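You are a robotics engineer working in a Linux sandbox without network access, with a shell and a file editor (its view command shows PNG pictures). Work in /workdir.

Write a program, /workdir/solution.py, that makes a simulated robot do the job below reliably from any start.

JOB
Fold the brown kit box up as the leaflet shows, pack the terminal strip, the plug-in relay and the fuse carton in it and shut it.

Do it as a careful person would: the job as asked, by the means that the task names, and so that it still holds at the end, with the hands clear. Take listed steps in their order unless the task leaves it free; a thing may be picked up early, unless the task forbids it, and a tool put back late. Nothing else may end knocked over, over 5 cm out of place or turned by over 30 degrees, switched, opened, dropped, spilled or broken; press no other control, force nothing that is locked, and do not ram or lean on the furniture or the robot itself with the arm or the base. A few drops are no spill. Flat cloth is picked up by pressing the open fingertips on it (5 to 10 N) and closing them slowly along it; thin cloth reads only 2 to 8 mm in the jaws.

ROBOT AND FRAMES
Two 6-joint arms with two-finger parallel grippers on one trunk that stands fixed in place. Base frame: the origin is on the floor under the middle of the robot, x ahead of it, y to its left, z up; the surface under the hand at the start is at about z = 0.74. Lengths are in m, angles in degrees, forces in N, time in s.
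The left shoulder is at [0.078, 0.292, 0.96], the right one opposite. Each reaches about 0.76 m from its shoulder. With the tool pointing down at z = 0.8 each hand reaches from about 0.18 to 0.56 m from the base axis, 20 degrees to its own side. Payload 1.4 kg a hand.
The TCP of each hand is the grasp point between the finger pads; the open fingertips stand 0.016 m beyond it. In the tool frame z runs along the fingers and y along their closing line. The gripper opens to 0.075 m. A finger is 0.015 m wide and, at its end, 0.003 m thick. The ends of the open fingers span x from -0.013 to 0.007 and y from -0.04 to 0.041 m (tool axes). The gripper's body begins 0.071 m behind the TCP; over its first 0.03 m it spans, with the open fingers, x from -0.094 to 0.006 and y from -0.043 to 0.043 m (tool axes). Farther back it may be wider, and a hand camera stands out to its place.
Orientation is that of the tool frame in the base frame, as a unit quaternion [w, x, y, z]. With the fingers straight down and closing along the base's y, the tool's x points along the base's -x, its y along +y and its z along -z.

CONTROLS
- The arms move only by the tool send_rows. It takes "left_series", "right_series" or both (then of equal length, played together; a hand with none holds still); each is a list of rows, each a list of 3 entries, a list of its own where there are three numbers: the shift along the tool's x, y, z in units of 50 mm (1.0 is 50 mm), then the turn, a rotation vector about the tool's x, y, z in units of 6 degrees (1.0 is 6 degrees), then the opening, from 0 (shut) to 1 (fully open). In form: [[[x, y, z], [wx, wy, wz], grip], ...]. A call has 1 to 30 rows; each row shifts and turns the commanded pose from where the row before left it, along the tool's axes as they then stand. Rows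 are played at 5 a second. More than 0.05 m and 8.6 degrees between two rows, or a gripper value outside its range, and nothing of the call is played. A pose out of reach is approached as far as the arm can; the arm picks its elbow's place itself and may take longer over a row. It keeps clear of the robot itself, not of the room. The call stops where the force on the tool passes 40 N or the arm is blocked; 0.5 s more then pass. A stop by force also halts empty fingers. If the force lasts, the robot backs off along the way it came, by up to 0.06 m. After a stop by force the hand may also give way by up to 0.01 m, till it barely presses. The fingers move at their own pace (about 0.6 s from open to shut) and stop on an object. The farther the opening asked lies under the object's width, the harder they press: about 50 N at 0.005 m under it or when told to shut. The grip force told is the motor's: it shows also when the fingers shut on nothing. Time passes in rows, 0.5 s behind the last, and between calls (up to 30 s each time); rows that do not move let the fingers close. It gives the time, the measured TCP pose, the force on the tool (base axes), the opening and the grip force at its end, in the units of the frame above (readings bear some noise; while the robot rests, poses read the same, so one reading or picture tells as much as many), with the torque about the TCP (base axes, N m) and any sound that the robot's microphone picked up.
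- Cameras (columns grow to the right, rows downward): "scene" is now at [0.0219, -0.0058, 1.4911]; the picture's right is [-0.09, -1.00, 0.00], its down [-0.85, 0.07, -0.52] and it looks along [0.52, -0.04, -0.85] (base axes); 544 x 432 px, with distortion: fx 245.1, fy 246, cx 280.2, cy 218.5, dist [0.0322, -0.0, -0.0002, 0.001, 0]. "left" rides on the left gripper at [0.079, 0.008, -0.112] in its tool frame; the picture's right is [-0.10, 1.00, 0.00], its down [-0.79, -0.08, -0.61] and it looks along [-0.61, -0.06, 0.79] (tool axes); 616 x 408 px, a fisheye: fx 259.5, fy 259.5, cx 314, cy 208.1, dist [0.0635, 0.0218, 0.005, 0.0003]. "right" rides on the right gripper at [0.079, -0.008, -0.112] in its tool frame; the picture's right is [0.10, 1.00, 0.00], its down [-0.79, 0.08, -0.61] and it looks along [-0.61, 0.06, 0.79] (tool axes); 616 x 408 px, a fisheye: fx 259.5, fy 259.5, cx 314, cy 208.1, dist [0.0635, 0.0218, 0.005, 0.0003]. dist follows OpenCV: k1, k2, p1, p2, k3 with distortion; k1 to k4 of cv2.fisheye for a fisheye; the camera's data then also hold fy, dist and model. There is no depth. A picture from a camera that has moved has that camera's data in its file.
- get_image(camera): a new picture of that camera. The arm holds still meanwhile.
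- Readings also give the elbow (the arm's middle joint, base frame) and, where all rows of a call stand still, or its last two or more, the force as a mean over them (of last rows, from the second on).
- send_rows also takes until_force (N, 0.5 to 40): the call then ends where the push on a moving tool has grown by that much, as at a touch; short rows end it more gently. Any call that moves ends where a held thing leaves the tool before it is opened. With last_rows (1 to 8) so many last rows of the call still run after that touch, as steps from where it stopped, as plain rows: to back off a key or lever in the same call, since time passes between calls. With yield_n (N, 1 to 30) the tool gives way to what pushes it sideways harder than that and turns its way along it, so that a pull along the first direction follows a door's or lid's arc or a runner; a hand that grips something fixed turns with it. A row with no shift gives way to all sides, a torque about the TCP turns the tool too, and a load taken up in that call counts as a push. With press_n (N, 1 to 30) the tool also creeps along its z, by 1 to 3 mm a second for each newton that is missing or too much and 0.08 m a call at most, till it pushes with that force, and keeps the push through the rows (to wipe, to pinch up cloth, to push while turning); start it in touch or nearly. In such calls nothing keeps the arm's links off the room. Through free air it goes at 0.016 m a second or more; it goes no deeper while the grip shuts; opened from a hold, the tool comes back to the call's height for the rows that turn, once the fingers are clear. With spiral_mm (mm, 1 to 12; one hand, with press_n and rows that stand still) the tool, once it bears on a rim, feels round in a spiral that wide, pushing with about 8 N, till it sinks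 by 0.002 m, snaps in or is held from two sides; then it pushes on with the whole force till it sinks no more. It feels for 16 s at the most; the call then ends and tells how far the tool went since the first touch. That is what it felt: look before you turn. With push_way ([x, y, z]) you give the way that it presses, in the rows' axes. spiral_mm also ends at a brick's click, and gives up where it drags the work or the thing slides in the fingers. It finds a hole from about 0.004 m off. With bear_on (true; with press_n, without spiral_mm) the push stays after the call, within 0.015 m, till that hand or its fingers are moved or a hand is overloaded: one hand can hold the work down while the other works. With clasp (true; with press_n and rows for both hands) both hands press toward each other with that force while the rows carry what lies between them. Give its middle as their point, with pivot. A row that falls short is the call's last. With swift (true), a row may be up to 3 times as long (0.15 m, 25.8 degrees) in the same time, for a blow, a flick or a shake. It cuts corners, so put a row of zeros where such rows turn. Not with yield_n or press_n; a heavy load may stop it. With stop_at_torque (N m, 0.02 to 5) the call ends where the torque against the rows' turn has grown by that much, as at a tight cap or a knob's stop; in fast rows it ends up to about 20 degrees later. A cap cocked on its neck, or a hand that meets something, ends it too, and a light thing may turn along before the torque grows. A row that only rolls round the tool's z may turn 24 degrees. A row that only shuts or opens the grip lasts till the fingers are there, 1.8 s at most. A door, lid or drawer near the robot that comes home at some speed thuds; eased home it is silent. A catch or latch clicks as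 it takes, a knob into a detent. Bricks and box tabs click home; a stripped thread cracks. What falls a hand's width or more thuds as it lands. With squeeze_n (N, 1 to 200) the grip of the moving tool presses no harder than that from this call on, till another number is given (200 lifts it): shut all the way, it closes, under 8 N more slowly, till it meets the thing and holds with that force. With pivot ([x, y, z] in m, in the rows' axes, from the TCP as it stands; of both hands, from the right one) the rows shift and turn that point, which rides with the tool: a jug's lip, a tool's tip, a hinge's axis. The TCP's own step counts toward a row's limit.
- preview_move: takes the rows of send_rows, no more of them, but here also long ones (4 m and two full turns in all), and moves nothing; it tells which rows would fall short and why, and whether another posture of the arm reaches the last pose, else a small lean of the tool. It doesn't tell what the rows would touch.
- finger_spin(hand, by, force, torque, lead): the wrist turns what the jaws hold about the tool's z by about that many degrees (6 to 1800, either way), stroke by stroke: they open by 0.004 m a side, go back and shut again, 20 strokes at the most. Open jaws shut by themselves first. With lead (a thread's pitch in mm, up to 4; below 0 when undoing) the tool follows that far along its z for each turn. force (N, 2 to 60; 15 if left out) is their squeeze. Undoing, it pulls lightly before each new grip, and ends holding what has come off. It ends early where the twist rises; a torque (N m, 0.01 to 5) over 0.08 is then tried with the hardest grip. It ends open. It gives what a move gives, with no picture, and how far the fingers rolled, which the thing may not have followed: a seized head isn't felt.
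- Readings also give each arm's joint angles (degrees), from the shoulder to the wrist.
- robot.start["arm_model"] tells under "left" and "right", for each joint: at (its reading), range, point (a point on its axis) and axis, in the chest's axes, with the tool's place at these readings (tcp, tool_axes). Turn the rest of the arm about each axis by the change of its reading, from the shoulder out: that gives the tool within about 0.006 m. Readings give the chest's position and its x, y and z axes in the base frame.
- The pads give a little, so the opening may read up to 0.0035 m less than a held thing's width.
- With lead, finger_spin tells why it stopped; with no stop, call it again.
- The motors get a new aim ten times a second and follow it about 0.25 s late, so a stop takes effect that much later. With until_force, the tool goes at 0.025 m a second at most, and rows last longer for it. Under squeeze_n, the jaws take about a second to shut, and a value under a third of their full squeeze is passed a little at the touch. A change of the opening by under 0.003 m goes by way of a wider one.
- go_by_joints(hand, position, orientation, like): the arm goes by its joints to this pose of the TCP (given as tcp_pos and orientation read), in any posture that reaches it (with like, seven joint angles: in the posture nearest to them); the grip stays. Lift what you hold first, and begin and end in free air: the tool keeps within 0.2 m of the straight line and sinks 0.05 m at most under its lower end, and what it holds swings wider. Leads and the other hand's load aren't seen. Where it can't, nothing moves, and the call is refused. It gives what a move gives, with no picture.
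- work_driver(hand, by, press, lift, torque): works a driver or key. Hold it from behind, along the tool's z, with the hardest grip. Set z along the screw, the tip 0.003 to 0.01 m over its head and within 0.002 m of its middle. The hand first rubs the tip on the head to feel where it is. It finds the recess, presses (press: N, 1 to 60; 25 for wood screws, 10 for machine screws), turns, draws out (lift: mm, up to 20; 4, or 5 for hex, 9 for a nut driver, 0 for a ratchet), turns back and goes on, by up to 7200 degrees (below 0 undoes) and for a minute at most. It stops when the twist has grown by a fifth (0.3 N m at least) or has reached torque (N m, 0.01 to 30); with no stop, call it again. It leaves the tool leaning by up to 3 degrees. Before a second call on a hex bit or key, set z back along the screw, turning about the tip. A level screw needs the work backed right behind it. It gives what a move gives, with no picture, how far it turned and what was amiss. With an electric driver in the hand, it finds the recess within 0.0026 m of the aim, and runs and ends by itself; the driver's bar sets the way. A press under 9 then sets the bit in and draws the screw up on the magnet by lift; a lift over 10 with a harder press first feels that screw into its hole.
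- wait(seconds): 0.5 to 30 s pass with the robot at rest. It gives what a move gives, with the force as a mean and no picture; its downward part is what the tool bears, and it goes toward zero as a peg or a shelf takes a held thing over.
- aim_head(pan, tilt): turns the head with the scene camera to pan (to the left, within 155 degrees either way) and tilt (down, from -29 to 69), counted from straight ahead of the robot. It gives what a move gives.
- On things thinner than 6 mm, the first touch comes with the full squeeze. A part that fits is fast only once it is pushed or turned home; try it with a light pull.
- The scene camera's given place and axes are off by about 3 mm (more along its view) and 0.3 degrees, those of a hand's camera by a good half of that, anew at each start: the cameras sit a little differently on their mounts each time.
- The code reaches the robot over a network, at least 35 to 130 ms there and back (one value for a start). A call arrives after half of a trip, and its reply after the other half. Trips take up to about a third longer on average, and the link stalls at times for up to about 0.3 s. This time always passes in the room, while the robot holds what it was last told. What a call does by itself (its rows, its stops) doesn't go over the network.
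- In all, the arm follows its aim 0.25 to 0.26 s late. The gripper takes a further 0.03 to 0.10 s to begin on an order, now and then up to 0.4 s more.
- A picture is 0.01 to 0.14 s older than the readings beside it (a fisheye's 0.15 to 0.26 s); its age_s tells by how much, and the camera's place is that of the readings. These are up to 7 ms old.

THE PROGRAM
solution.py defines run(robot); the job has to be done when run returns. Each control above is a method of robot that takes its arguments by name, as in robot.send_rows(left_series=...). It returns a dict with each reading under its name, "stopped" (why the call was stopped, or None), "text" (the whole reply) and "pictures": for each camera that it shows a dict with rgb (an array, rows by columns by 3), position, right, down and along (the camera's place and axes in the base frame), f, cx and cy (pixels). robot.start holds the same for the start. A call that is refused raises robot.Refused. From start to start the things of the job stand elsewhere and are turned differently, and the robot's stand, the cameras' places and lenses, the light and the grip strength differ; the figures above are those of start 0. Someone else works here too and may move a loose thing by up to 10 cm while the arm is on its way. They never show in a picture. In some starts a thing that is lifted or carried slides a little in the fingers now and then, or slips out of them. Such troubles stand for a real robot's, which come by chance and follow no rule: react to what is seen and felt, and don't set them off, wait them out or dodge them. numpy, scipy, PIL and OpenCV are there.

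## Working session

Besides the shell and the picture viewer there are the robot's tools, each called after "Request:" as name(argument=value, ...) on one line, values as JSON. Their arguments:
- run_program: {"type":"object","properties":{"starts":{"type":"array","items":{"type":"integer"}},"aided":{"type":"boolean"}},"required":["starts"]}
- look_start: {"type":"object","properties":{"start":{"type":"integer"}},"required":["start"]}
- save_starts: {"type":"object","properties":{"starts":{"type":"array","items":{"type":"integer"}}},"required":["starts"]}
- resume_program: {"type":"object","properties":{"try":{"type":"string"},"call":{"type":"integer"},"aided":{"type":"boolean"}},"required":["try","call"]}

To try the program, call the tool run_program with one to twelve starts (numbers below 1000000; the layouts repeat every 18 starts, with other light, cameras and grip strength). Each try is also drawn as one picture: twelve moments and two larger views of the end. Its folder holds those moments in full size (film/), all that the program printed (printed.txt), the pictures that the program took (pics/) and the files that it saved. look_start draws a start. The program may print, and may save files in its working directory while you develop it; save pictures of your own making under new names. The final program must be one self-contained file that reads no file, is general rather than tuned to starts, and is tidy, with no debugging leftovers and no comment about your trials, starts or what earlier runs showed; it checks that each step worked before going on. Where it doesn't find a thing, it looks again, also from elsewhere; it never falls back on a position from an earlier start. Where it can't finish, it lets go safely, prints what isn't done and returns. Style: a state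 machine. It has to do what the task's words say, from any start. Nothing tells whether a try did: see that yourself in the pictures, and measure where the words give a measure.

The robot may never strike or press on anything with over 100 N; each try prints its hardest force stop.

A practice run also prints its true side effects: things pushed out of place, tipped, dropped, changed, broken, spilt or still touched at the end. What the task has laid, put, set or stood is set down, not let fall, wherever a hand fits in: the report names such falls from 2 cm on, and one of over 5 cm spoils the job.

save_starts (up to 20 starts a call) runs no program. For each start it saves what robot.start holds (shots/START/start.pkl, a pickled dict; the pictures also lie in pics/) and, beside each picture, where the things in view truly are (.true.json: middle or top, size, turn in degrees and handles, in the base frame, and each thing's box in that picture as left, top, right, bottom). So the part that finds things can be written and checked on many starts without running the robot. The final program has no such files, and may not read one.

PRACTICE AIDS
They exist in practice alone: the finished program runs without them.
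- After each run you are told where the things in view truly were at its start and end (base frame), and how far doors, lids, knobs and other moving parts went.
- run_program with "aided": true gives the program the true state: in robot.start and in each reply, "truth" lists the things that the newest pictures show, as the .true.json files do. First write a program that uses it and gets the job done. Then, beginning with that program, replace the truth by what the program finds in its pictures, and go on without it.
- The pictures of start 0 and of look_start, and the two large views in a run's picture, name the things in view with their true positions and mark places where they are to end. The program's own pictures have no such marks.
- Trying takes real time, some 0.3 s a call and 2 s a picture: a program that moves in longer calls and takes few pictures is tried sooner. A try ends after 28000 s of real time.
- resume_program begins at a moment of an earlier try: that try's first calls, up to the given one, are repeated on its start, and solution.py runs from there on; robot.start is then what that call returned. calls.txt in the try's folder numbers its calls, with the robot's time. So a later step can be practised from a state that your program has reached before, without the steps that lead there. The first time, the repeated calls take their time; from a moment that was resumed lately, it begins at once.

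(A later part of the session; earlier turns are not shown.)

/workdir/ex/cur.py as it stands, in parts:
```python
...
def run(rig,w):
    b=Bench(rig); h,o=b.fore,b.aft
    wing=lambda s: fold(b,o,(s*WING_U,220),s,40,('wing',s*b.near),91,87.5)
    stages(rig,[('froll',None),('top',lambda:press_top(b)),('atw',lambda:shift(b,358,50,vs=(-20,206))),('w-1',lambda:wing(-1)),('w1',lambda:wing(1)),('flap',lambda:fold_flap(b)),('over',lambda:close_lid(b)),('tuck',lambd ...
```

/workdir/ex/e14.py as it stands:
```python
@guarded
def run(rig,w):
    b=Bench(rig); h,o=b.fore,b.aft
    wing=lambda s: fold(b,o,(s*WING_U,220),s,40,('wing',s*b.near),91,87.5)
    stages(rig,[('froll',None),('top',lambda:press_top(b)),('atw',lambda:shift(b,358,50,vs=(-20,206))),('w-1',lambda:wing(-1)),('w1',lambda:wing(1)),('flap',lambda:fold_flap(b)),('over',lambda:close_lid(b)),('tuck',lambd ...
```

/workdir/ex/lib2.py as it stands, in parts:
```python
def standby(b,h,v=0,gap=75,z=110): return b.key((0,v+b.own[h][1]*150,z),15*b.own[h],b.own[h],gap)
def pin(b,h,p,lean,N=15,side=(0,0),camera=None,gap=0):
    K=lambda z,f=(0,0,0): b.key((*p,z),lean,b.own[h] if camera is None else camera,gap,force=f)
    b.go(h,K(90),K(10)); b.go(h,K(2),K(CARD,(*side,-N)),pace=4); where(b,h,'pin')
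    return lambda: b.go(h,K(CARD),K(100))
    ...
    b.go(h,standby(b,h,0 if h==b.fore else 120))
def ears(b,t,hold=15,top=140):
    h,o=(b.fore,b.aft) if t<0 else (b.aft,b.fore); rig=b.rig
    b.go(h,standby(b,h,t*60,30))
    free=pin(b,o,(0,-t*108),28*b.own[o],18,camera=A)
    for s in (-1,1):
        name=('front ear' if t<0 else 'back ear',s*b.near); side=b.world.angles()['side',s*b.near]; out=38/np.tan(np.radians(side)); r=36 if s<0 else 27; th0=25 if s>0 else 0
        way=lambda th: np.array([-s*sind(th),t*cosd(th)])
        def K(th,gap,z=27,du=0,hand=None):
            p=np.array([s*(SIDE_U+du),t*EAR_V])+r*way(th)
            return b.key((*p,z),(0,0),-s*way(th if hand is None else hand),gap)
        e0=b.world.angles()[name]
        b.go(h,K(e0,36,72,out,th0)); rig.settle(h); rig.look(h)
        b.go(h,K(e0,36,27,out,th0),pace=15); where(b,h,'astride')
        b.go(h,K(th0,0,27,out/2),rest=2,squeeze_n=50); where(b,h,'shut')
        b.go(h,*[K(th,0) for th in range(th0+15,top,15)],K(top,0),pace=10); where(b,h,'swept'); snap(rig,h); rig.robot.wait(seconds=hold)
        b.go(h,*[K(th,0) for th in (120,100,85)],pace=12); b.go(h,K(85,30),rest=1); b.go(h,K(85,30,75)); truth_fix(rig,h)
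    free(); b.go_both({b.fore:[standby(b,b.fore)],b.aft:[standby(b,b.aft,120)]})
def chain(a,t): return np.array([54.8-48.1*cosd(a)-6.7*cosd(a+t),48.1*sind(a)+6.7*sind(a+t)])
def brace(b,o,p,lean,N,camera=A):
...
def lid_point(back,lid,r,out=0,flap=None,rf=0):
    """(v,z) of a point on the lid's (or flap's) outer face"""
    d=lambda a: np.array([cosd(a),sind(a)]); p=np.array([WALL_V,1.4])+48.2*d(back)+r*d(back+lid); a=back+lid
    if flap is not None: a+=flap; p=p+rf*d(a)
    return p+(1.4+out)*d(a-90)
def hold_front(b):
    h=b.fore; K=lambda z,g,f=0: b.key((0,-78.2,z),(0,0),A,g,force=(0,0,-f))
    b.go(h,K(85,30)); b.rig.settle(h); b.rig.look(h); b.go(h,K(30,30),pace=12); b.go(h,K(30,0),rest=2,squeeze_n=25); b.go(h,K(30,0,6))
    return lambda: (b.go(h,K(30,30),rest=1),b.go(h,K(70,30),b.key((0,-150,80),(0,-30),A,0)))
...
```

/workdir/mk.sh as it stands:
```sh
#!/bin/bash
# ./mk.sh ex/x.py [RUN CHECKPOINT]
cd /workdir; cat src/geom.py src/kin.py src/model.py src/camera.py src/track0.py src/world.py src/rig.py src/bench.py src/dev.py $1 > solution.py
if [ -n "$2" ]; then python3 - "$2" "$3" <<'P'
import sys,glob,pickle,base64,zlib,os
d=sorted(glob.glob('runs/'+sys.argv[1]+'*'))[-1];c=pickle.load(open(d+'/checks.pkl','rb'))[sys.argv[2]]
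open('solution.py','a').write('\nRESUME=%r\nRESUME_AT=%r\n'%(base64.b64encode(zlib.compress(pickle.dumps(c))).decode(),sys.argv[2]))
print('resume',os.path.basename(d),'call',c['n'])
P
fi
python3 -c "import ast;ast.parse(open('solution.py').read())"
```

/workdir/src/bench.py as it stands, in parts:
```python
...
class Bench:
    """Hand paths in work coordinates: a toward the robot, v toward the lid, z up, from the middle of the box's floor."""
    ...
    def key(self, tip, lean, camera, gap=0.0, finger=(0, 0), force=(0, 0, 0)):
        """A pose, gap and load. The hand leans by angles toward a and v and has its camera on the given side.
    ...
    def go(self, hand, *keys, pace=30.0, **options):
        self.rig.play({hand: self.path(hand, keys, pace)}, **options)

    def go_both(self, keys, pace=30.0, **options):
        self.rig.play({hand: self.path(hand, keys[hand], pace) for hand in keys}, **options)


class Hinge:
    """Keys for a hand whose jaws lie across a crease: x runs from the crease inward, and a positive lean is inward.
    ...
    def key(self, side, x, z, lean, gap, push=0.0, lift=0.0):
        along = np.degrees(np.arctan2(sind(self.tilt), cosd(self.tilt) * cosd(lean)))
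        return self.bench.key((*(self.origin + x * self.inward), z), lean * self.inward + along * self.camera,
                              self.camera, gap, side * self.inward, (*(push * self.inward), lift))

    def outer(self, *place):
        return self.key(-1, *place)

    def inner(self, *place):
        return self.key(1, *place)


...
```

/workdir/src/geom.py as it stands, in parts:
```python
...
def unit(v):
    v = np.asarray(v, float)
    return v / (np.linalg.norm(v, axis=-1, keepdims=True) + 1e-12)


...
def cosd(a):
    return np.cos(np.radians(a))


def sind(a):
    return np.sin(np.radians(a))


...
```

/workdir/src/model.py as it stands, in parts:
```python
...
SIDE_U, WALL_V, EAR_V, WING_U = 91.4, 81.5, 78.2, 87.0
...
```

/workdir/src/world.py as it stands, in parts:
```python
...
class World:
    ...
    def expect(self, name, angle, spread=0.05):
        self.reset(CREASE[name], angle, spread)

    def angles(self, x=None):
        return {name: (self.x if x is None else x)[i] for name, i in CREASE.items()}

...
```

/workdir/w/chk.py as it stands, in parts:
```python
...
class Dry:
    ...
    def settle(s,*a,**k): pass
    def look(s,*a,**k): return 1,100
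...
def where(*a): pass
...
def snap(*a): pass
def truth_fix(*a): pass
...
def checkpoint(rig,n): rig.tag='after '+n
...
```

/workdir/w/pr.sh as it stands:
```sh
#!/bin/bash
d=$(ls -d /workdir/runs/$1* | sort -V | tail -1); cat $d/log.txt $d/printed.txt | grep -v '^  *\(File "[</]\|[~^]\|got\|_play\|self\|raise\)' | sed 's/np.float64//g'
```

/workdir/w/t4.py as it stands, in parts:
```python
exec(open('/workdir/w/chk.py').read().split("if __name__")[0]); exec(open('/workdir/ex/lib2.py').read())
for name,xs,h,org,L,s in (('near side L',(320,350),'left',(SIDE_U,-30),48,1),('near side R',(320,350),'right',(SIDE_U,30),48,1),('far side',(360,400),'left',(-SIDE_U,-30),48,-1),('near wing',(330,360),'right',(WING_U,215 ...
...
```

Request:
resume_program(try="049_start1", call=317, aided=true)

```text
start 1: the program ran to its end; ended at 865 s after 198 calls; force stops 0; side effects: none; picture: runs/055_start1/film.png
truly, at the start (base frame, m): brown kit box middle [0.376, 0.073, 0.741], turned -179.0 degrees; terminal strip middle [0.473, 0.29, 0.75], turned 171.0 degrees; brown kit box inside top [0.376, 0.071, 0.743], turned -179.0 degrees; plug-in relay middle [0.428, 0.355, 0.75], turned -50.0 degrees; fuse carton middle [0.4, -0.413, 0.75], turned -79.0 degrees; brown kit box right back ear middle [0.263, -0.035, 0.741], turned to 0.0 degrees (shut 90.0, open 0.0); brown kit box right lid wing middle [0.275, -0.139, 0.741], turned to 0.0 degrees (shut 90.0, open 0.0); brown kit box back wall middle [0.378, -0.033, 0.741], turned to -0.0 degrees (shut 90.0, open 0.0); brown kit box lid middle [0.38, -0.134, 0.741], turned to 0.0 degrees (shut 90.0, open 0.0); brown kit box right side middle [0.26, 0.07, 0.741], turned to 0.0 degrees (shut 90.0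, open 0.0); brown kit box lid flap middle [0.382, -0.23, 0.741], turned to 0.0 degrees (shut 90.0, open 0.0); brown kit box left lid wing middle [0.486, -0.134, 0.741], turned to 0.0 degrees (shut 90.0, open 0.0); brown kit box left back ear middle [0.493, -0.03, 0.741], turned to 0.0 degrees (shut 90.0, open 0.0); brown kit box right front ear middle [0.258, 0.178, 0.741], turned to -0.0 degrees (shut 90.0, open 0.0); brown kit box left side middle [0.491, 0.075, 0.741], turned to 0.0 degrees (shut 90.0, open 0.0); brown kit box front wall middle [0.373, 0.178, 0.741], turned to -0.0 degrees (shut 90.0, open 0.0)
truly, at the end (base frame, m): brown kit box middle [0.403, 0.051, 0.741], turned 174.0 degrees; terminal strip middle [0.473, 0.29, 0.75], turned 171.0 degrees; brown kit box inside top [0.403, 0.049, 0.743], turned 174.0 degrees; plug-in relay middle [0.428, 0.355, 0.75], turned -50.0 degrees; fuse carton middle [0.4, -0.413, 0.75], turned -79.0 degrees; brown kit box lid flap middle [0.371, -0.242, 0.757], turned to 52.5 degrees (shut 90.0, open 0.0); brown kit box wall top middle [0.412, 0.129, 0.79], turned to 79.7 degrees (shut 90.0, open 0.0); brown kit box front wall middle [0.412, 0.132, 0.766], turned to 89.5 degrees (shut 90.0, open 0.0); brown kit box inner wall middle [0.411, 0.125, 0.767], turned to 99.3 degrees (shut 90.0, open 0.0); brown kit box lid middle [0.381, -0.154, 0.741], turned to -0.0 degrees (shut 90.0, open 0.0); brown kit box right lid wing middle [0.296, -0.148, 0.76], turned to 95.6 degrees (shut 90.0, open 0.0); brown kit box left lid wing middle [0.467, -0.167, 0.76], turned to 90.6 degrees (shut 90.0, open 0.0); brown kit box right side middle [0.312, 0.061, 0.766], turned to 89.2 degrees (shut 90.0, open 0.0); brown kit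 box back wall middle [0.392, -0.054, 0.741], turned to 0.0 degrees (shut 90.0, open 0.0); brown kit box left back ear middle [0.459, -0.04, 0.766], turned to 76.9 degrees (shut 90.0, open 0.0); brown kit box right back ear middle [0.33, -0.023, 0.766], turned to 82.8 degrees (shut 90.0, open 0.0)
truly, parts that move: brown kit box right back ear turns from 90 (shut) to 0 (open) degrees: 0 at the start, -27.9 to 140.7 on the way, 82.8 at the end; brown kit box right lid wing turns from 90 (shut) to 0 (open) degrees: 0 at the start, 0 to 159.4 on the way, 95.6 at the end; brown kit box back wall turns from 90 (shut) to 0 (open) degrees: -0 at the start, -1 to 0.5 on the way, 0 at the end; brown kit box lid turns from 90 (shut) to 0 (open) degrees: 0 at the start, -1.2 to 2.6 on the way, -0 at the end; brown kit box right side turns from 90 (shut) to 0 (open) degrees: 0 at the start, 0 to 146.4 on the way, 89.2 at the end; brown kit box lid flap turns from 90 (shut) to 0 (open) degrees: 0 at the start, 0 to 94.2 on the way, 52.5 at the end; brown kit box left lid wing turns from 90 (shut) to 0 (open) degrees: 0 at the start, 0 to 151.9 on the way, 90.6 at the end; brown kit box left back ear turns from 90 (shut) to 0 (open) degrees: 0 at the start, -28.1 to 131.2 on the way, 76.9 at the end
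```

```bash
cd /workdir; w/pr.sh | cut -c1-200
```

```text
prise [62.7 62.2 61.6 43.1]
#329  right truth ([0.364, 0.049, 0.742], 178.0, 0) {'front': 89.5, 'top': 79.6, 'inner': 99.4, 's+': 89.4, 'fe+': 89.6, 'fe-': 89.6, 'be-': 77.7, 'w-': 6.4}
prise [62.7 61.9 60.5 44.5]
#344  right truth ([0.363, 0.05, 0.742], 178.0, 0) {'w-': 16.2}
prise [59.9 58.8 56.  49.8 36.7]
#363  right truth ([0.353, 0.053, 0.742], 175.0, 0) {'w-': 19.6}
prise [65.5 63.3 60.2 48.7]
#379  right truth ([0.347, 0.056, 0.742], 174.0, 0) {'w-': 26.2}
#387 bite e 17.8 lean -7 right tip [-122.5  220.     2.1] off [-1.1 -0.   0.1] gap 36.7 q [ 16  42 100  36  69 -66]
#388 top 153 right tip [-116.7  213.7    9.7] off [ 3.6 -0.7 -5.5] gap 2.2 q [ 32  52 153 -89 104 -73]
#390  right truth ([0.39, 0.054, 0.742], 176.0, 0) {'flap': 1.4, 'w-': 151.9}
#391 back right tip [-139.5  216.8   26. ] off [-1.   2.5  1.3] gap 2.2 q [ 17  35 106  23  75 -66]
#393  right truth ([0.4, 0.055, 0.742], 174.0, 0) {'w-': 91.0}
== checkpoint w-1 at call 396
prise [65.  64.7 63.8 62.7 61. ]
#412  right truth ([0.4, 0.055, 0.742], 174.0, 0) {'be+': 83.4, 'w+': 14.3}
prise [64.7 63.3 60.2 57.1 54.  51.2]
#429  right truth ([0.4, 0.055, 0.742], 174.0, 0) {'w+': 34.0}
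#442 bite e 22.0 lean -4 right tip [121.2 221.2   2.8] off [1.8 1.2 0.9] gap 37.2 q [ 33  14 148   1  77 -50]
#443 top 122 right tip [ 78.  220.8  19.3] off [-0.7  0.8 -0.2] gap 2.2 q [ 19  41 105  53  60 -65]
#445  right truth ([0.407, 0.056, 0.742], 174.0, 0) {'w+': 120.6}
#446 back right tip [ 90.  219.6  20.9] off [-5.9 -0.4  1.9] gap 2.2 q [ 31  12 145   6  77 -52]
#448  right truth ([0.405, 0.054, 0.741], 174.0, 0) {'w+': 71.4}
#455 pinned right tip [ 45.8 222.9   2.1] off [ 5.8  2.9 -2.1] gap 75.0 q [ 30  20 138  10  78 -53]
#457 bent right tip [ 41.9 224.    2.9] off [ 1.9  4.  -2.7] gap 18.8 q [ 19  51  91  62  64 -66]
asked 155.515873015873 19.975836365701063 0.1 [-5.2, 1.7, 19.5]
#459  right truth ([0.403, 0.054, 0.742], 174.0, 0) {'w+': 159.4}
#461  right truth ([0.403, 0.054, 0.742], 174.0, 0) {'w+': 95.6}
== checkpoint w1 at call 464
prise [68.  67.5 66.4 63.8 61.6]
#477  right truth ([0.403, 0.052, 0.741], 174.0, 0) {'flap': 16.2}
prise [67.8 65.8 63.  57.4 51.8 45.9]
#498  right truth ([0.403, 0.056, 0.742], 174.0, 0) {'flap': 33.6}
#506 bite e 21.5 lean -4 right tip [ 11.  314.3   0.9] off [ 1.  -0.2  0.7] gap 36.4 q [  8  34 117  27  87  14]
#507 top 98 right tip [ 10.  280.8  17. ] off [ 0.  -0.8 -1.4] gap 2.5 q [ 16  35 110  37  98  23]
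#509  right truth ([0.407, 0.057, 0.741], 174.0, 0) {'lid': 2.6, 'flap': 94.2}
#510 back right tip [ 10.9 298.3  11.1] off [ 0.9 -2.6 -1.8] gap 7.8 q [  8  32 116  29  86  15]
#512  right truth ([0.403, 0.051, 0.741], 174.0, 0) {'lid': -0.0, 'flap': 52.5}
== checkpoint flap at call 515
```

```bash
cd /workdir; python3 - <<'E'
s=open('ex/lib2.py').read()
i=s.index('def hold_front(')
s=s[:i]+'''def hold_side(b,s=1):
    h=b.fore; K=lambda v,z,g,f=(0,0,0): b.key((s*SIDE_U,v,z),(0,-40),V,g,force=f)
    b.go(h,b.key((s*SIDE_U,-110,120),(0,-20),unit(V+A),30),K(-80,72,30)); b.rig.settle(h); b.rig.look(h); b.go(h,K(-48,32,30),pace=12); b.go(h,K(-48,32,0),rest=2,squeeze_n=45); where(b,h,'side held')
    pose=b.rig.arms[h].aim
    bias=lambda f: b.go(h,K(-48,32,0,(0,f,-5)))
    return bias,lambda: (b.go(h,K(-48,32,0),K(-48,32,24),rest=1),b.go(h,K(-100,85,24),b.key((s*60,-150,130),(0,-25),unit(V+2*A),60),pace=20))
def swing_lid(b,bias,u=25,lean=50):
    h=b.aft; rig=b.rig; f0=b.world.angles()['flap']
    def K(back,lid,r,F,out=0,fwd=0):
        v,z=lid_point(back,lid,r,out); p=back+lid
        return b.key((u,v+2,z-3),(0,lean),A,0,force=(0,-F*sind(p)-fwd,F*cosd(p)))
    T=lambda v,z: b.key((u,v,z),(0,lean),A,0)
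    bias(0); b.go(h,b.key((u,345,70),(0,30),A,0),T(318,8)); rig.settle(h); snap(rig,h)
    b.go(h,T(292,4),T(280,14),K(12,7,138,.2,12),K(25,15,135,.4,8),K(40,25,130,.6,3),pace=9); where(b,h,'scoop'); snap(rig,h); bias(1)
    b.go(h,K(55,30,115,.8),K(68,31,85,1.1),K(80,30,56,1.7),K(90,28,36,2.8),pace=10); where(b,h,'swing'); snap(rig,h); bias(2)
    b.go(h,K(90,42,34,3.6,0,.5),K(90,56,32,4.2,0,1),pace=3); where(b,h,'wings'); snap(rig,h); rig.robot.wait(seconds=12); snap(rig,'scene')
    return K
def tuck(b,u=10):
    h,o=b.fore,b.aft; rig=b.rig; H=Hinge(b,(u,0),V,A,0); f0=b.world.angles()['flap']; g=60
    on_lid=lambda eps,r,lean,up=0,F=1: H.inner(*(lid_point(90,90-eps,r)+[0,up]),lean,g,0,-F)
    b.go(h,H.inner(-90,190,-10,g),on_lid(26,108,0,62,0)); rig.settle(h); snap(rig,h)
    b.go(h,on_lid(21,108,4),pace=8); where(b,h,'on lid'); snap(rig,h)
    K=lambda z,f=0,v=92,lean=19: b.key((u,v,z),(0,lean),A,0,force=(0,0,-f))
    b.go(o,b.key((u,85,85),(0,48),A,0),K(55,0,112,35),K(8,0,98),K(6,0,90),pace=15); rig.settle(o); b.go(o,K(0,0,88),K(0,14,88),pace=3); where(b,o,'backstop'); snap(rig,h); checkpoint(rig,'stopped'); tuck2(b,u)
def tuck2(b,u=10):
    h,o=b.fore,b.aft; rig=b.rig; H=Hinge(b,(u,0),V,A,0); f0=b.world.angles()['flap']; g=60
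    K=lambda z,f=0,v=92,lean=19: b.key((u,v,z),(0,lean),A,0,force=(0,0,-f))
    def F(eps,f,lean):
        v,z=lid_point(90,90-eps,153,0,f,26); n=3.4*max(f-f0,0)/26; c=f-eps
        return H.outer(v,z,lean,g,n*sind(c),-n*cosd(c))
    for keys in ([F(26,f0,-1),F(25,f0+12,-3),F(24,80,-6)],[F(23,92,-8),F(21,104,-10)],[F(16,104,-14),F(12,102,-18)]):
        b.go(h,*keys,pace=4,rest=1); where(b,h,'tuck'); snap(rig,h)
    k=H.inner(-14,64,-12,g+6,0,-2); b.go(h,k,H.inner(-16,56,6,75,0,-6),H.inner(-16,51,10,75,0,-14),pace=4,rest=2); where(b,h,'home'); snap(rig,h); rig.robot.wait(seconds=15)
    b.go(o,K(0,0,88),K(30,0,115),K(110,0,150)); b.go(h,H.inner(-16,52,10,75),H.inner(-16,130,0,75),pace=10); snap(rig,h); rig.robot.wait(seconds=10); snap(rig,h)
def close_lid(b):
    bias,free=hold_side(b); swing_lid(b,bias); free(); snap(b.rig,b.aft)
'''
open('ex/lib2.py','w').write(s)
E
cat > /tmp/d.py <<'E'
exec(open('/workdir/ex/lib2.py').read())
def run(rig,w):
    b=Bench(rig); h,o=b.fore,b.aft
    b.go_both({h:[standby(b,h)],o:[standby(b,o,120)]})
    w.expect('flap',53); rig.tag='lid'; close_lid(b); rig.tag='tuck'; tuck(b)
E
python3 w/chk.py /tmp/d.py "[(403,51,174),(380,50,180)]" all
```

```text
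(403, 51, 174)
    room l 32 (array([  85., -250.,  138.]), array([  5.,  10., 113.,  56.,  87., -62.]))
    body l 151 [  85. -250.  138.]
    room r 33 (array([ 26., 363., 137.]), array([  5.,   9., 115.,  55.,  87., -61.]))
    body r 145 [ 26. 363. 137.]
    hands 283 [ -0. 270. 111.]
   lid room l 24 (array([ 91., -48.,  35.]), array([  9.,  33., 136.,  11.,  54.,  94.]))
   lid body l 89 [ 91. -48.  35.]
   lid hands 106 [ 91. -48.  35.]
   lid room r 37 (array([ 25., 237., 101.]), array([ -4.,  24., 120.,  33.,  39.,   3.]))
   lid body r 66 [ 25. 336.  51.]
   tuck room l 14 (array([ 10., -45., 160.]), array([29., 39., 68., 74., 90., 23.]))
   tuck body l 147 [ 10. -49.  92.]
   tuck hands 70 [ 10. -49.  92.]
   tuck room r 46 (array([10., 85., 87.]), array([ 20.,  31., 114.,   9.,  48.,  36.]))
   tuck body r 98 [10. 88.  1.]
   after stopped room l 21 (array([ 10., -53., 130.]), array([27., 37., 75., 67., 90., 21.]))
   after stopped body l 126 [ 10. -53.  58.]
   after stopped hands 48 [10. 88.  1.]
   after stopped room r 44 (array([ 10., 150., 111.]), array([ 21.,  26., 100.,  44.,  73.,  28.]))
   after stopped body r 103 [10. 88.  1.]
(380, 50, 180)
    room l 33 (array([  40., -254.,  137.]), array([  5.,   9., 115.,  55.,  87., -61.]))
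    body l 146 [  40. -254.  137.]
    room r 33 (array([ 40., 358., 137.]), array([  5.,   9., 115.,  55.,  87., -62.]))
    body r 145 [ 40. 358. 137.]
    hands 269 [ -0. 270. 111.]
   lid room l 11 (array([ 91., -48.,  35.]), array([ 13.,  28., 149.,  -4.,  56., 107.]))
   lid body l 52 [ 91. -48.  35.]
   lid hands 109 [ 91. -48.  35.]
   lid room r 36 (array([ 14., 310.,  90.]), array([ -1.,  25., 107.,  52.,  66., -43.]))
   lid body r 85 [ 25. 262.  50.]
   tuck room l 18 (array([ 10., -45., 160.]), array([30., 32., 78., 70., 90., 30.]))
   tuck body l 123 [ 10. -49.  92.]
   tuck hands 70 [ 10. -49.  92.]
   tuck room r 44 (array([10., 85., 87.]), array([ 20.,  31., 112.,  15.,  46.,  28.]))
   tuck body r 90 [10. 88.  1.]
   after stopped room l 25 (array([ 10., -53., 130.]), array([29., 31., 85., 63., 90., 29.]))
   after stopped body l 100 [ 10. -53.  58.]
   after stopped hands 49 [10. 88.  1.]
   after stopped room r 42 (array([ 10., 150., 111.]), array([21., 26., 99., 46., 72., 22.]))
   after stopped body r 94 [10. 88.  1.]
```

```bash
cd /workdir; python3 - <<'E'
s=open('ex/lib2.py').read()
s=s.replace("k=H.inner(-14,64,-12,g+6,0,-2); b.go(h,k,H.inner(-16,56,6,75,0,-6),H.inner(-16,51,10,75,0,-14),pace=4,rest=2)","b.go(h,H.inner(-20,72,-12,g+8,0,-1),H.inner(-30,66,-8,75,0,-3),H.inner(-38,55,-6,75,0,-6),H.inner(-38,51,-6,75,0,-12),pace=4,rest=2)").replace("b.go(h,H.inner(-16,52,10,75),H.inner(-16,130,0,75),pace=10)","b.go(h,H.inner(-38,52,-6,75),H.inner(-38,130,0,75),pace=10)")
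open('ex/lib2.py','w').write(s)
E
python3 w/chk.py /tmp/d.py "[(403,51,174)]"; sed -i "s/,'flap')$/)/" ex/e14.py; cat ex/lib2.py ex/e14.py > ex/cur.py; ./mk.sh ex/cur.py 055 flap
```

```text
(403, 51, 174)
resume 055_start1 call 515
```

Request:
resume_program(try="055_start1", call=515, aided=true)

```text
start 1: the program ran to its end; ended at 970 s after 48 calls; force stops 0; side effects: none; picture: runs/056_start1/film.png
truly, at the start (base frame, m): brown kit box middle [0.376, 0.073, 0.741], turned -179.0 degrees; terminal strip middle [0.473, 0.29, 0.75], turned 171.0 degrees; brown kit box inside top [0.376, 0.071, 0.743], turned -179.0 degrees; plug-in relay middle [0.428, 0.355, 0.75], turned -50.0 degrees; fuse carton middle [0.4, -0.413, 0.75], turned -79.0 degrees; brown kit box right back ear middle [0.263, -0.035, 0.741], turned to 0.0 degrees (shut 90.0, open 0.0); brown kit box right lid wing middle [0.275, -0.139, 0.741], turned to 0.0 degrees (shut 90.0, open 0.0); brown kit box back wall middle [0.378, -0.033, 0.741], turned to -0.0 degrees (shut 90.0, open 0.0); brown kit box lid middle [0.38, -0.134, 0.741], turned to 0.0 degrees (shut 90.0, open 0.0); brown kit box right side middle [0.26, 0.07, 0.741], turned to 0.0 degrees (shut 90.0, open 0.0); brown kit box lid flap middle [0.382, -0.23, 0.741], turned to 0.0 degrees (shut 90.0, open 0.0); brown kit box left lid wing middle [0.486, -0.134, 0.741], turned to 0.0 degrees (shut 90.0, open 0.0); brown kit box left back ear middle [0.493, -0.03, 0.741], turned to 0.0 degrees (shut 90.0, open 0.0); brown kit box right front ear middle [0.258, 0.178, 0.741], turned to -0.0 degrees (shut 90.0, open 0.0); brown kit box left side middle [0.491, 0.075, 0.741], turned to 0.0 degrees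 (shut 90.0, open 0.0); brown kit box front wall middle [0.373, 0.178, 0.741], turned to -0.0 degrees (shut 90.0, open 0.0)
truly, at the end (base frame, m): brown kit box middle [0.403, 0.046, 0.741], turned 173.0 degrees; terminal strip middle [0.473, 0.29, 0.75], turned 171.0 degrees; brown kit box inside top [0.402, 0.044, 0.743], turned 173.0 degrees; plug-in relay middle [0.428, 0.355, 0.75], turned -50.0 degrees; fuse carton middle [0.4, -0.413, 0.75], turned -79.0 degrees; brown kit box wall top middle [0.412, 0.124, 0.79], turned to 80.9 degrees (shut 90.0, open 0.0); brown kit box inner wall middle [0.412, 0.12, 0.767], turned to 98.1 degrees (shut 90.0, open 0.0); brown kit box front wall middle [0.413, 0.127, 0.766], turned to 89.5 degrees (shut 90.0, open 0.0); brown kit box right front ear middle [0.35, 0.131, 0.766], turned to 89.6 degrees (shut 90.0, open 0.0); brown kit box back wall middle [0.39, -0.059, 0.742], turned to 0.0 degrees (shut 90.0, open 0.0); brown kit box right back ear middle [0.328, -0.027, 0.766], turned to 82.8 degrees (shut 90.0, open 0.0); brown kit box lid middle [0.377, -0.159, 0.742], turned to -0.0 degrees (shut 90.0, open 0.0); brown kit box left back ear middle [0.457, -0.046, 0.766], turned to 76.8 degrees (shut 90.0, open 0.0); brown kit box right lid wing middle [0.292, -0.152, 0.76], turned to 95.5 degrees (shut 90.0, open 0.0); brown kit box left lid wing middle [0.463, -0.173, 0.76], turned to 90.6 degrees (shut 90.0, open 0.0); brown kit box right side middle [0.311, 0.057, 0.766], turned to 89.1 degrees (shut 90.0, open 0.0)
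truly, parts that move: brown kit box right back ear turns from 90 (shut) to 0 (open) degrees: 0 at the start, 0 to 83.7 on the way, 82.8 at the end; brown kit box right lid wing turns from 90 (shut) to 0 (open) degrees: 0 at the start, 0 to 159.4 on the way, 95.5 at the end; brown kit box back wall turns from 90 (shut) to 0 (open) degrees: -0 at the start, -0.4 to 0.1 on the way, 0 at the end; brown kit box lid turns from 90 (shut) to 0 (open) degrees: 0 at the start, -1.2 to 2.6 on the way, -0 at the end; brown kit box right side turns from 90 (shut) to 0 (open) degrees: 0 at the start, 0 to 89.4 on the way, 89.1 at the end; brown kit box lid flap turns from 90 (shut) to 0 (open) degrees: 0 at the start, 0 to 94.2 on the way, 41.3 at the end; brown kit box left lid wing turns from 90 (shut) to 0 (open) degrees: 0 at the start, 0 to 151.9 on the way, 90.6 at the end; brown kit box left back ear turns from 90 (shut) to 0 (open) degrees: 0 at the start, 0 to 77.7 on the way, 76.8 at the end
```

```bash
cd /workdir; w/pr.sh | cut -c1-200
```

```text
#523 side held left tip [ 82.7 -41.5  53.7] off [-8.7  6.5 18.5] gap 0.0 q [  8  30 136  10  44  94]
#527  right truth ([0.406, 0.029, 0.742], 175.0, 0) {'front': 89.7, 'top': 80.6, 'inner': 98.4, 'flap': 29.8, 's+': 89.2, 'be+': 82.8, 'w+': 95.5, 's-': 89.7, 'w-': 90.6}
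#528 scoop right tip [ 23.5 177.3 150.6] off [-1.5 -2.1  3. ] gap 0.0 q [  6  16 120  28  42  19]
#529  right truth ([0.406, 0.029, 0.742], 175.0, 0) {'flap': 41.3, 'be-': 76.9}
#531 swing right tip [26.2 66.2 79.2] off [ 1.2 -1.6 -2.2] gap 0.0 q [ 24  31 120  -3  48  42]
#532  right truth ([0.406, 0.029, 0.742], 175.0, 0) {'front': 90.4}
#534 wings right tip [25.5 57.  58.2] off [ 0.5 -0.7 -9.7] gap 0.0 q [ 26  35 120  -7  51  43]
#535  right truth ([0.406, 0.029, 0.742], 175.0, 0) {}
#537  scene truth ([0.405, 0.029, 0.742], 175.0, 0) {}
#540  right truth ([0.402, 0.045, 0.741], 173.0, 0) {'front': 89.5}
== checkpoint over at call 540
#543  left truth ([0.402, 0.045, 0.741], 173.0, 0) {}
#544 on lid left tip [  9.1 -19.1  87.8] off [-0.9 -0.3 -2. ] gap 59.9 q [29 42 79 60 92 25]
#545  left truth ([0.402, 0.045, 0.741], 173.0, 0) {'fe+': 89.6}
#548 backstop right tip [ 8.9 89.2  2.6] off [-1.1  1.2  1.7] gap 0.0 q [ 30  44 100  23  76  38]
#549  left truth ([0.403, 0.046, 0.741], 173.0, 0) {}
== checkpoint stopped at call 549
#550 tuck left tip [  9.2 -57.9  85.7] off [-0.8 16.1 -5.6] gap 59.9 q [26 38 85 52 80 22]
#551  left truth ([0.403, 0.046, 0.741], 173.0, 0) {}
#552 tuck left tip [  5.8 -30.8  79.7] off [-4.2 35.1  0.4] gap 59.9 q [27 38 87 47 72 22]
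#553  left truth ([0.403, 0.046, 0.741], 173.0, 0) {}
#554 tuck left tip [  7.5 -35.3  63.2] off [-2.5 34.3  6.9] gap 59.9 q [23 38 93 40 65 19]
#555  left truth ([0.403, 0.046, 0.741], 173.0, 0) {}
#556 home left tip [ 21.1 -57.8  19.6] off [ 11.1 -19.8 -31.7] gap 75.0 q [22 43 94 44 87 17]
#557  left truth ([0.403, 0.046, 0.741], 173.0, 0) {}
#561  left truth ([0.403, 0.046, 0.741], 173.0, 0) {}
#563  left truth ([0.403, 0.046, 0.741], 173.0, 0) {}
== checkpoint tuck at call 563
```

```bash
cd /workdir; python3 - <<'E'
s=open('ex/lib2.py').read()
i=s.index('def hold_side(');j=s.index('def swing_lid(')
s=s[:i]+'''def hold_side(b,u=20):
    h=b.fore; K=lambda v,z,f=(0,0,0): b.key((u,v,z),(0,-30),V,50,force=f)
    b.go(h,b.key((u,-110,120),(0,-20),unit(V+A),50),K(-76,85)); b.rig.settle(h); b.rig.look(h); b.go(h,K(-72,57),pace=10); b.rig.settle(h); b.go(h,K(-72,50),K(-72,50,(0,0,-12)),pace=3); where(b,h,'held')
    bias=lambda f: b.go(h,K(-72,50,(0,f*.5,-12)))
    return bias,lambda: b.go(h,K(-72,51),K(-80,62),K(-125,75),b.key((u,-160,130),(0,-25),unit(V+2*A),60),pace=15)
'''+s[j:]
open('ex/lib2.py','w').write(s)
E
python3 w/chk.py /tmp/d.py "[(403,51,174)]"; cat ex/lib2.py ex/e14.py > ex/cur.py; ./mk.sh ex/cur.py 055 flap
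```

```text
(403, 51, 174)
resume 055_start1 call 515
```

Request:
resume_program(try="055_start1", call=515, aided=true)

```text
start 1: the program ran to its end; ended at 975 s after 52 calls; force stops 0; side effects: none; picture: runs/057_start1/film.png
truly, at the start (base frame, m): brown kit box middle [0.376, 0.073, 0.741], turned -179.0 degrees; terminal strip middle [0.473, 0.29, 0.75], turned 171.0 degrees; brown kit box inside top [0.376, 0.071, 0.743], turned -179.0 degrees; plug-in relay middle [0.428, 0.355, 0.75], turned -50.0 degrees; fuse carton middle [0.4, -0.413, 0.75], turned -79.0 degrees; brown kit box right back ear middle [0.263, -0.035, 0.741], turned to 0.0 degrees (shut 90.0, open 0.0); brown kit box right lid wing middle [0.275, -0.139, 0.741], turned to 0.0 degrees (shut 90.0, open 0.0); brown kit box back wall middle [0.378, -0.033, 0.741], turned to -0.0 degrees (shut 90.0, open 0.0); brown kit box lid middle [0.38, -0.134, 0.741], turned to 0.0 degrees (shut 90.0, open 0.0); brown kit box right side middle [0.26, 0.07, 0.741], turned to 0.0 degrees (shut 90.0, open 0.0); brown kit box lid flap middle [0.382, -0.23, 0.741], turned to 0.0 degrees (shut 90.0, open 0.0); brown kit box left lid wing middle [0.486, -0.134, 0.741], turned to 0.0 degrees (shut 90.0, open 0.0); brown kit box left back ear middle [0.493, -0.03, 0.741], turned to 0.0 degrees (shut 90.0, open 0.0); brown kit box right front ear middle [0.258, 0.178, 0.741], turned to -0.0 degrees (shut 90.0, open 0.0); brown kit box left side middle [0.491, 0.075, 0.741], turned to 0.0 degrees (shut 90.0, open 0.0); brown kit box front wall middle [0.373, 0.178, 0.741], turned to -0.0 degrees (shut 90.0, open 0.0)
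truly, at the end (base frame, m): brown kit box middle [0.41, 0.119, 0.741], turned 176.0 degrees; terminal strip middle [0.473, 0.29, 0.75], turned 171.0 degrees; brown kit box inside top [0.41, 0.118, 0.743], turned 176.0 degrees; plug-in relay middle [0.428, 0.355, 0.75], turned -50.0 degrees; fuse carton middle [0.4, -0.413, 0.75], turned -79.0 degrees; brown kit box lid flap middle [0.401, -0.032, 0.909], turned to 52.7 degrees (shut 90.0, open 0.0); brown kit box lid middle [0.401, -0.027, 0.819], turned to 73.4 degrees (shut 90.0, open 0.0); brown kit box wall top middle [0.415, 0.198, 0.79], turned to 80.2 degrees (shut 90.0, open 0.0); brown kit box right lid wing middle [0.317, -0.005, 0.826], turned to 95.5 degrees (shut 90.0, open 0.0); brown kit box inner wall middle [0.415, 0.194, 0.767], turned to 98.8 degrees (shut 90.0, open 0.0); brown kit box front wall middle [0.415, 0.201, 0.766], turned to 89.5 degrees (shut 90.0, open 0.0); brown kit box right side middle [0.318, 0.125, 0.766], turned to 89.1 degrees (shut 90.0, open 0.0); brown kit box right front ear middle [0.352, 0.202, 0.766], turned to 89.6 degrees (shut 90.0, open 0.0); brown kit box left lid wing middle [0.489, -0.015, 0.826], turned to 90.8 degrees (shut 90.0, open 0.0); brown kit box right back ear middle [0.34, 0.049, 0.766], turned to 98.4 degrees (shut 90.0, open 0.0); brown kit box left side middle [0.502, 0.114, 0.766], turned to 89.2 degrees (shut 90.0, open 0.0)
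truly, parts that move: brown kit box right back ear turns from 90 (shut) to 0 (open) degrees: 0 at the start, 0 to 165.2 on the way, 98.4 at the end; brown kit box right lid wing turns from 90 (shut) to 0 (open) degrees: 0 at the start, 0 to 108.1 on the way, 95.5 at the end; brown kit box back wall turns from 90 (shut) to 0 (open) degrees: -0 at the start, -0 to 17.6 on the way, 3.5 at the end; brown kit box lid turns from 90 (shut) to 0 (open) degrees: 0 at the start, 0 to 127.1 on the way, 73.4 at the end; brown kit box right side turns from 90 (shut) to 0 (open) degrees: 0 at the start, 0 to 89.2 on the way, 89.1 at the end; brown kit box lid flap turns from 90 (shut) to 0 (open) degrees: 0 at the start, 0 to 76.4 on the way, 52.7 at the end; brown kit box left lid wing turns from 90 (shut) to 0 (open) degrees: 0 at the start, 0 to 106.2 on the way, 90.8 at the end; brown kit box left back ear turns from 90 (shut) to 0 (open) degrees: 0 at the start, 0 to 165.1 on the way, 99.4 at the end
```

```bash
cd /workdir; w/pr.sh | cut -c1-200
```

```text
#522 held left tip [ 20.4 -73.9  52.8] off [ 0.4 -1.9  0.3] gap 50.4 q [  7  33 116  29  59  93]
#527  right truth ([0.403, 0.051, 0.741], 174.0, 0) {'front': 89.9, 'top': 79.7, 'inner': 99.3, 'flap': 52.5, 's+': 89.2, 'be+': 82.8, 'w+': 95.5, 's-': 89.7, 'be-': 76.9, 'w-': 90.6}
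#528 scoop right tip [ 24.8 182.6 142.8] off [-0.2  3.3 -4.9] gap 0.0 q [  6  17 121  27  43  19]
#529  right truth ([0.404, 0.053, 0.742], 174.0, 0) {'front': 90.6, 'back': 14.1, 'lid': 52.3}
#531 swing right tip [24.  61.3 91.9] off [-1.  -6.5 10.6] gap 0.0 q [ 24  30 120  -4  47  42]
#532  right truth ([0.404, 0.053, 0.741], 174.0, 0) {'back': 4.6, 'lid': 123.5, 'be+': 154.7, 'w+': 108.1, 'be-': 157.1, 'w-': 106.2}
#534 wings right tip [24.7 50.7 76.7] off [-0.3 -7.1  8.7] gap 0.0 q [ 25  33 120  -7  48  44]
#535  right truth ([0.404, 0.053, 0.741], 174.0, 0) {'back': 13.5, 'lid': 127.1, 'be+': 163.2, 'w+': 107.2, 'be-': 164.8, 'w-': 105.4}
#537  scene truth ([0.404, 0.053, 0.741], 174.0, 0) {}
#539  right truth ([0.404, 0.053, 0.741], 174.0, 0) {'front': 89.5, 'back': 14.2}
== checkpoint over at call 539
#544  left truth ([0.404, 0.053, 0.741], 174.0, 0) {}
#545 on lid left tip [ 10.6 -20.4  93.2] off [ 0.6 -1.6  3.4] gap 60.5 q [29 41 79 60 92 24]
#546  left truth ([0.404, 0.053, 0.741], 174.0, 0) {'back': 17.6, 'flap': 76.4, 'fe+': 89.6, 'be+': 165.2}
#552 backstop right tip [11.6 89.5 -0.1] off [ 1.6  1.5 -1.1] gap 0.0 q [ 30  44 101  23  76  38]
#553  left truth ([0.41, 0.102, 0.741], 176.0, 0) {'back': 4.3, 'lid': 84.8, 'be+': 98.8, 'w+': 95.5, 'be-': 99.7, 'w-': 90.9}
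== checkpoint stopped at call 553
#554 tuck left tip [ 11.4 -58.7  86.3] off [ 1.4 15.3 -5.1] gap 60.5 q [27 38 85 52 80 22]
#555  left truth ([0.41, 0.102, 0.741], 176.0, 0) {'flap': 52.8}
#556 tuck left tip [  8.4 -31.7  78.5] off [-1.6 34.2 -0.8] gap 60.5 q [27 38 87 47 72 22]
#557  left truth ([0.41, 0.102, 0.741], 176.0, 0) {}
#558 tuck left tip [  9.3 -36.9  64.4] off [-0.7 32.7  8.1] gap 60.5 q [23 38 93 41 65 19]
#559  left truth ([0.41, 0.102, 0.741], 176.0, 0) {}
#560 home left tip [ 23.7 -56.6  20.6] off [ 13.7 -18.6 -30.7] gap 75.0 q [22 43 94 44 87 17]
#561  left truth ([0.41, 0.118, 0.741], 176.0, 0) {'back': 3.5, 'lid': 75.4}
#565  left truth ([0.41, 0.119, 0.741], 176.0, 0) {'lid': 73.4}
#567  left truth ([0.41, 0.119, 0.741], 176.0, 0) {}
== checkpoint tuck at call 567
```

```bash
cd /workdir; python3 - <<'E'
s=open('ex/lib2.py').read()
i=s.index('def ears(');j=s.index('def chain(')
s=s[:i]+'''def ear(b,h,s,t,top,hold=15):
    rig=b.rig; name=('front ear' if t<0 else 'back ear',s*b.near); side=b.world.angles()['side',s*b.near]; out=38/np.tan(np.radians(side)); r=42 if s<0 else 32; z0=31
    e0=b.world.angles()[name]; th0=max(25 if s>0 else 0,int(e0))
    way=lambda th: np.array([-s*sind(th),t*cosd(th)])
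    def K(th,gap,z=z0,du=0,hand=None,f=0):
        p=np.array([s*(SIDE_U+du),t*EAR_V])+r*way(th)
        return b.key((*p,z),(0,0),-s*way(th if hand is None else hand),gap,force=(*(f*way(th+90)),0))
    b.go(h,K(e0,36,72,out,th0)); rig.settle(h); rig.look(h)
    b.go(h,K(e0,36,z0,out,th0),pace=15); where(b,h,'astride')
    b.go(h,K(th0,0,z0,out/2),rest=2,squeeze_n=50); where(b,h,'shut')
    b.go(h,*[K(th,0,f=th/top*.8) for th in range(th0+15,top-5,15)],K(top,0,f=.8),pace=10); where(b,h,'swept'); snap(rig,h); rig.robot.wait(seconds=hold)
    back=.63*top-3
    b.go(h,*[K(th,0) for th in np.linspace(top,back,4)[1:]],pace=12); b.go(h,K(back,30),rest=1); b.go(h,K(back,30,75)); truth_fix(rig,h)
def ears(b,t):
    h,o=(b.fore,b.aft) if t<0 else (b.aft,b.fore); rig=b.rig
    b.go(h,standby(b,h,t*60,30))
    free=pin(b,o,(0,-t*108),28*b.own[o],18,camera=A)
    for s in (-1,1): ear(b,h,s,t,146 if t<0 else 158)
    free(); b.go_both({b.fore:[standby(b,b.fore)],b.aft:[standby(b,b.aft,120)]})
'''+s[j:]
s+='''def more_ears(b):
    bias,free=hold_side(b,0)
    for s in (-1,1): ear(b,b.aft,s,1,158)
    b.go(b.aft,standby(b,b.aft,120)); free()
'''
open('ex/lib2.py','w').write(s)
s=open('ex/e14.py').read()
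s=s.replace("('over',","('ears2',lambda:more_ears(b)),('over',")
open('ex/e14.py','w').write(s)
E
cat > /tmp/d2.py <<'E'
exec(open('/workdir/ex/lib2.py').read())
def run(rig,w):
    b=Bench(rig); h,o=b.fore,b.aft
    b.go_both({h:[standby(b,h)],o:[standby(b,o,120)]})
    for s in (1,-1): w.expect(('side',s),89)
    rig.tag='f'; ears(b,-1); rig.tag='b'; ears(b,1)
    for s in (1,-1): w.expect(('back ear',s),80)
    rig.tag='m'; more_ears(b)
E
python3 w/chk.py /tmp/d2.py "[(403,51,174),(380,50,180)]"
```

```text
(403, 51, 174)
   b room r 7 (array([ 92., 110.,  72.]), array([ 40.,  21., 115.,  43.,  90., 111.]))
   b hands 62 [-76.  39.  31.]
   m hands 4 [-63.  47.  31.]
(380, 50, 180)
   b hands 62 [-76.  39.  31.]
   m hands 6 [-63.  47.  31.]
```

```bash
cd /workdir; python3 - <<'E'
s=open('ex/lib2.py').read()
i=s.index('def more_ears(')
s=s[:i]+'''def more_ears(b):
    h=b.fore; K=lambda z,f=0: b.key((0,-77,z),(0,-42),A,0,force=(0,0,-f))
    b.go(h,K(90)); b.rig.settle(h); b.rig.look(h); b.go(h,K(56),pace=10); b.rig.settle(h); b.go(h,K(50),K(50,13),pace=3); where(b,h,'pin')
    for s in (-1,1): ear(b,b.aft,s,1,158)
    b.go(b.aft,standby(b,b.aft,120)); b.go(h,K(51),K(100))
'''
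open('ex/lib2.py','w').write(s)
E
python3 w/chk.py /tmp/d2.py "[(403,51,174)]"; cat ex/lib2.py ex/e14.py > ex/cur.py; ./mk.sh ex/cur.py 055 flap
```

```text
(403, 51, 174)
   b room r 7 (array([ 92., 110.,  72.]), array([ 40.,  21., 115.,  43.,  90., 111.]))
   b hands 62 [-76.  39.  31.]
   m hands 35 [-76.  39.  31.]
resume 055_start1 call 515
```

Request:
resume_program(try="055_start1", call=515, aided=true)

```text
start 1: the program ran to its end; ended at 1046 s after 84 calls; force stops 0; side effects: none; picture: runs/058_start1/film.png
truly, at the start (base frame, m): brown kit box middle [0.376, 0.073, 0.741], turned -179.0 degrees; terminal strip middle [0.473, 0.29, 0.75], turned 171.0 degrees; brown kit box inside top [0.376, 0.071, 0.743], turned -179.0 degrees; plug-in relay middle [0.428, 0.355, 0.75], turned -50.0 degrees; fuse carton middle [0.4, -0.413, 0.75], turned -79.0 degrees; brown kit box right back ear middle [0.263, -0.035, 0.741], turned to 0.0 degrees (shut 90.0, open 0.0); brown kit box right lid wing middle [0.275, -0.139, 0.741], turned to 0.0 degrees (shut 90.0, open 0.0); brown kit box back wall middle [0.378, -0.033, 0.741], turned to -0.0 degrees (shut 90.0, open 0.0); brown kit box lid middle [0.38, -0.134, 0.741], turned to 0.0 degrees (shut 90.0, open 0.0); brown kit box right side middle [0.26, 0.07, 0.741], turned to 0.0 degrees (shut 90.0, open 0.0); brown kit box lid flap middle [0.382, -0.23, 0.741], turned to 0.0 degrees (shut 90.0, open 0.0); brown kit box left lid wing middle [0.486, -0.134, 0.741], turned to 0.0 degrees (shut 90.0, open 0.0); brown kit box left back ear middle [0.493, -0.03, 0.741], turned to 0.0 degrees (shut 90.0, open 0.0); brown kit box right front ear middle [0.258, 0.178, 0.741], turned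 to -0.0 degrees (shut 90.0, open 0.0); brown kit box left side middle [0.491, 0.075, 0.741], turned to 0.0 degrees (shut 90.0, open 0.0); brown kit box front wall middle [0.373, 0.178, 0.741], turned to -0.0 degrees (shut 90.0, open 0.0)
truly, at the end (base frame, m): brown kit box middle [0.407, 0.099, 0.741], turned 174.0 degrees; terminal strip middle [0.473, 0.29, 0.75], turned 171.0 degrees; brown kit box inside top [0.407, 0.097, 0.743], turned 174.0 degrees; plug-in relay middle [0.428, 0.355, 0.75], turned -50.0 degrees; fuse carton middle [0.4, -0.413, 0.75], turned -79.0 degrees; brown kit box lid flap middle [0.389, -0.074, 0.901], turned to 52.7 degrees (shut 90.0, open 0.0); brown kit box lid middle [0.39, -0.057, 0.813], turned to 69.1 degrees (shut 90.0, open 0.0); brown kit box right lid wing middle [0.307, -0.032, 0.823], turned to 95.5 degrees (shut 90.0, open 0.0); brown kit box wall top middle [0.415, 0.177, 0.79], turned to 86.4 degrees (shut 90.0, open 0.0); brown kit box left lid wing middle [0.478, -0.05, 0.823], turned to 90.8 degrees (shut 90.0, open 0.0); brown kit box inner wall middle [0.415, 0.173, 0.766], turned to 92.7 degrees (shut 90.0, open 0.0); brown kit box front wall middle [0.416, 0.18, 0.766], turned to 89.4 degrees (shut 90.0, open 0.0); brown kit box right front ear middle [0.353, 0.184, 0.766], turned to 89.6 degrees (shut 90.0, open 0.0); brown kit box right side middle [0.316, 0.109, 0.766], turned to 89.2 degrees (shut 90.0, open 0.0); brown kit box left side middle [0.498, 0.089, 0.766], turned to 89.6 degrees (shut 90.0, open 0.0); brown kit box back wall middle [0.396, -0.006, 0.742], turned to 0.0 degrees (shut 90.0, open 0.0)
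truly, parts that move: brown kit box right back ear turns from 90 (shut) to 0 (open) degrees: 0 at the start, 0 to 166.4 on the way, 99.6 at the end; brown kit box right lid wing turns from 90 (shut) to 0 (open) degrees: 0 at the start, 0 to 105 on the way, 95.5 at the end; brown kit box back wall turns from 90 (shut) to 0 (open) degrees: -0 at the start, -0.1 to 16.1 on the way, 0 at the end; brown kit box lid turns from 90 (shut) to 0 (open) degrees: 0 at the start, 0 to 126.9 on the way, 69.1 at the end; brown kit box right side turns from 90 (shut) to 0 (open) degrees: 0 at the start, 0 to 89.3 on the way, 89.2 at the end; brown kit box lid flap turns from 90 (shut) to 0 (open) degrees: 0 at the start, 0 to 78.9 on the way, 52.7 at the end; brown kit box left lid wing turns from 90 (shut) to 0 (open) degrees: 0 at the start, 0 to 102.1 on the way, 90.8 at the end; brown kit box left back ear turns from 90 (shut) to 0 (open) degrees: 0 at the start, 0 to 167.8 on the way, 101.2 at the end
```

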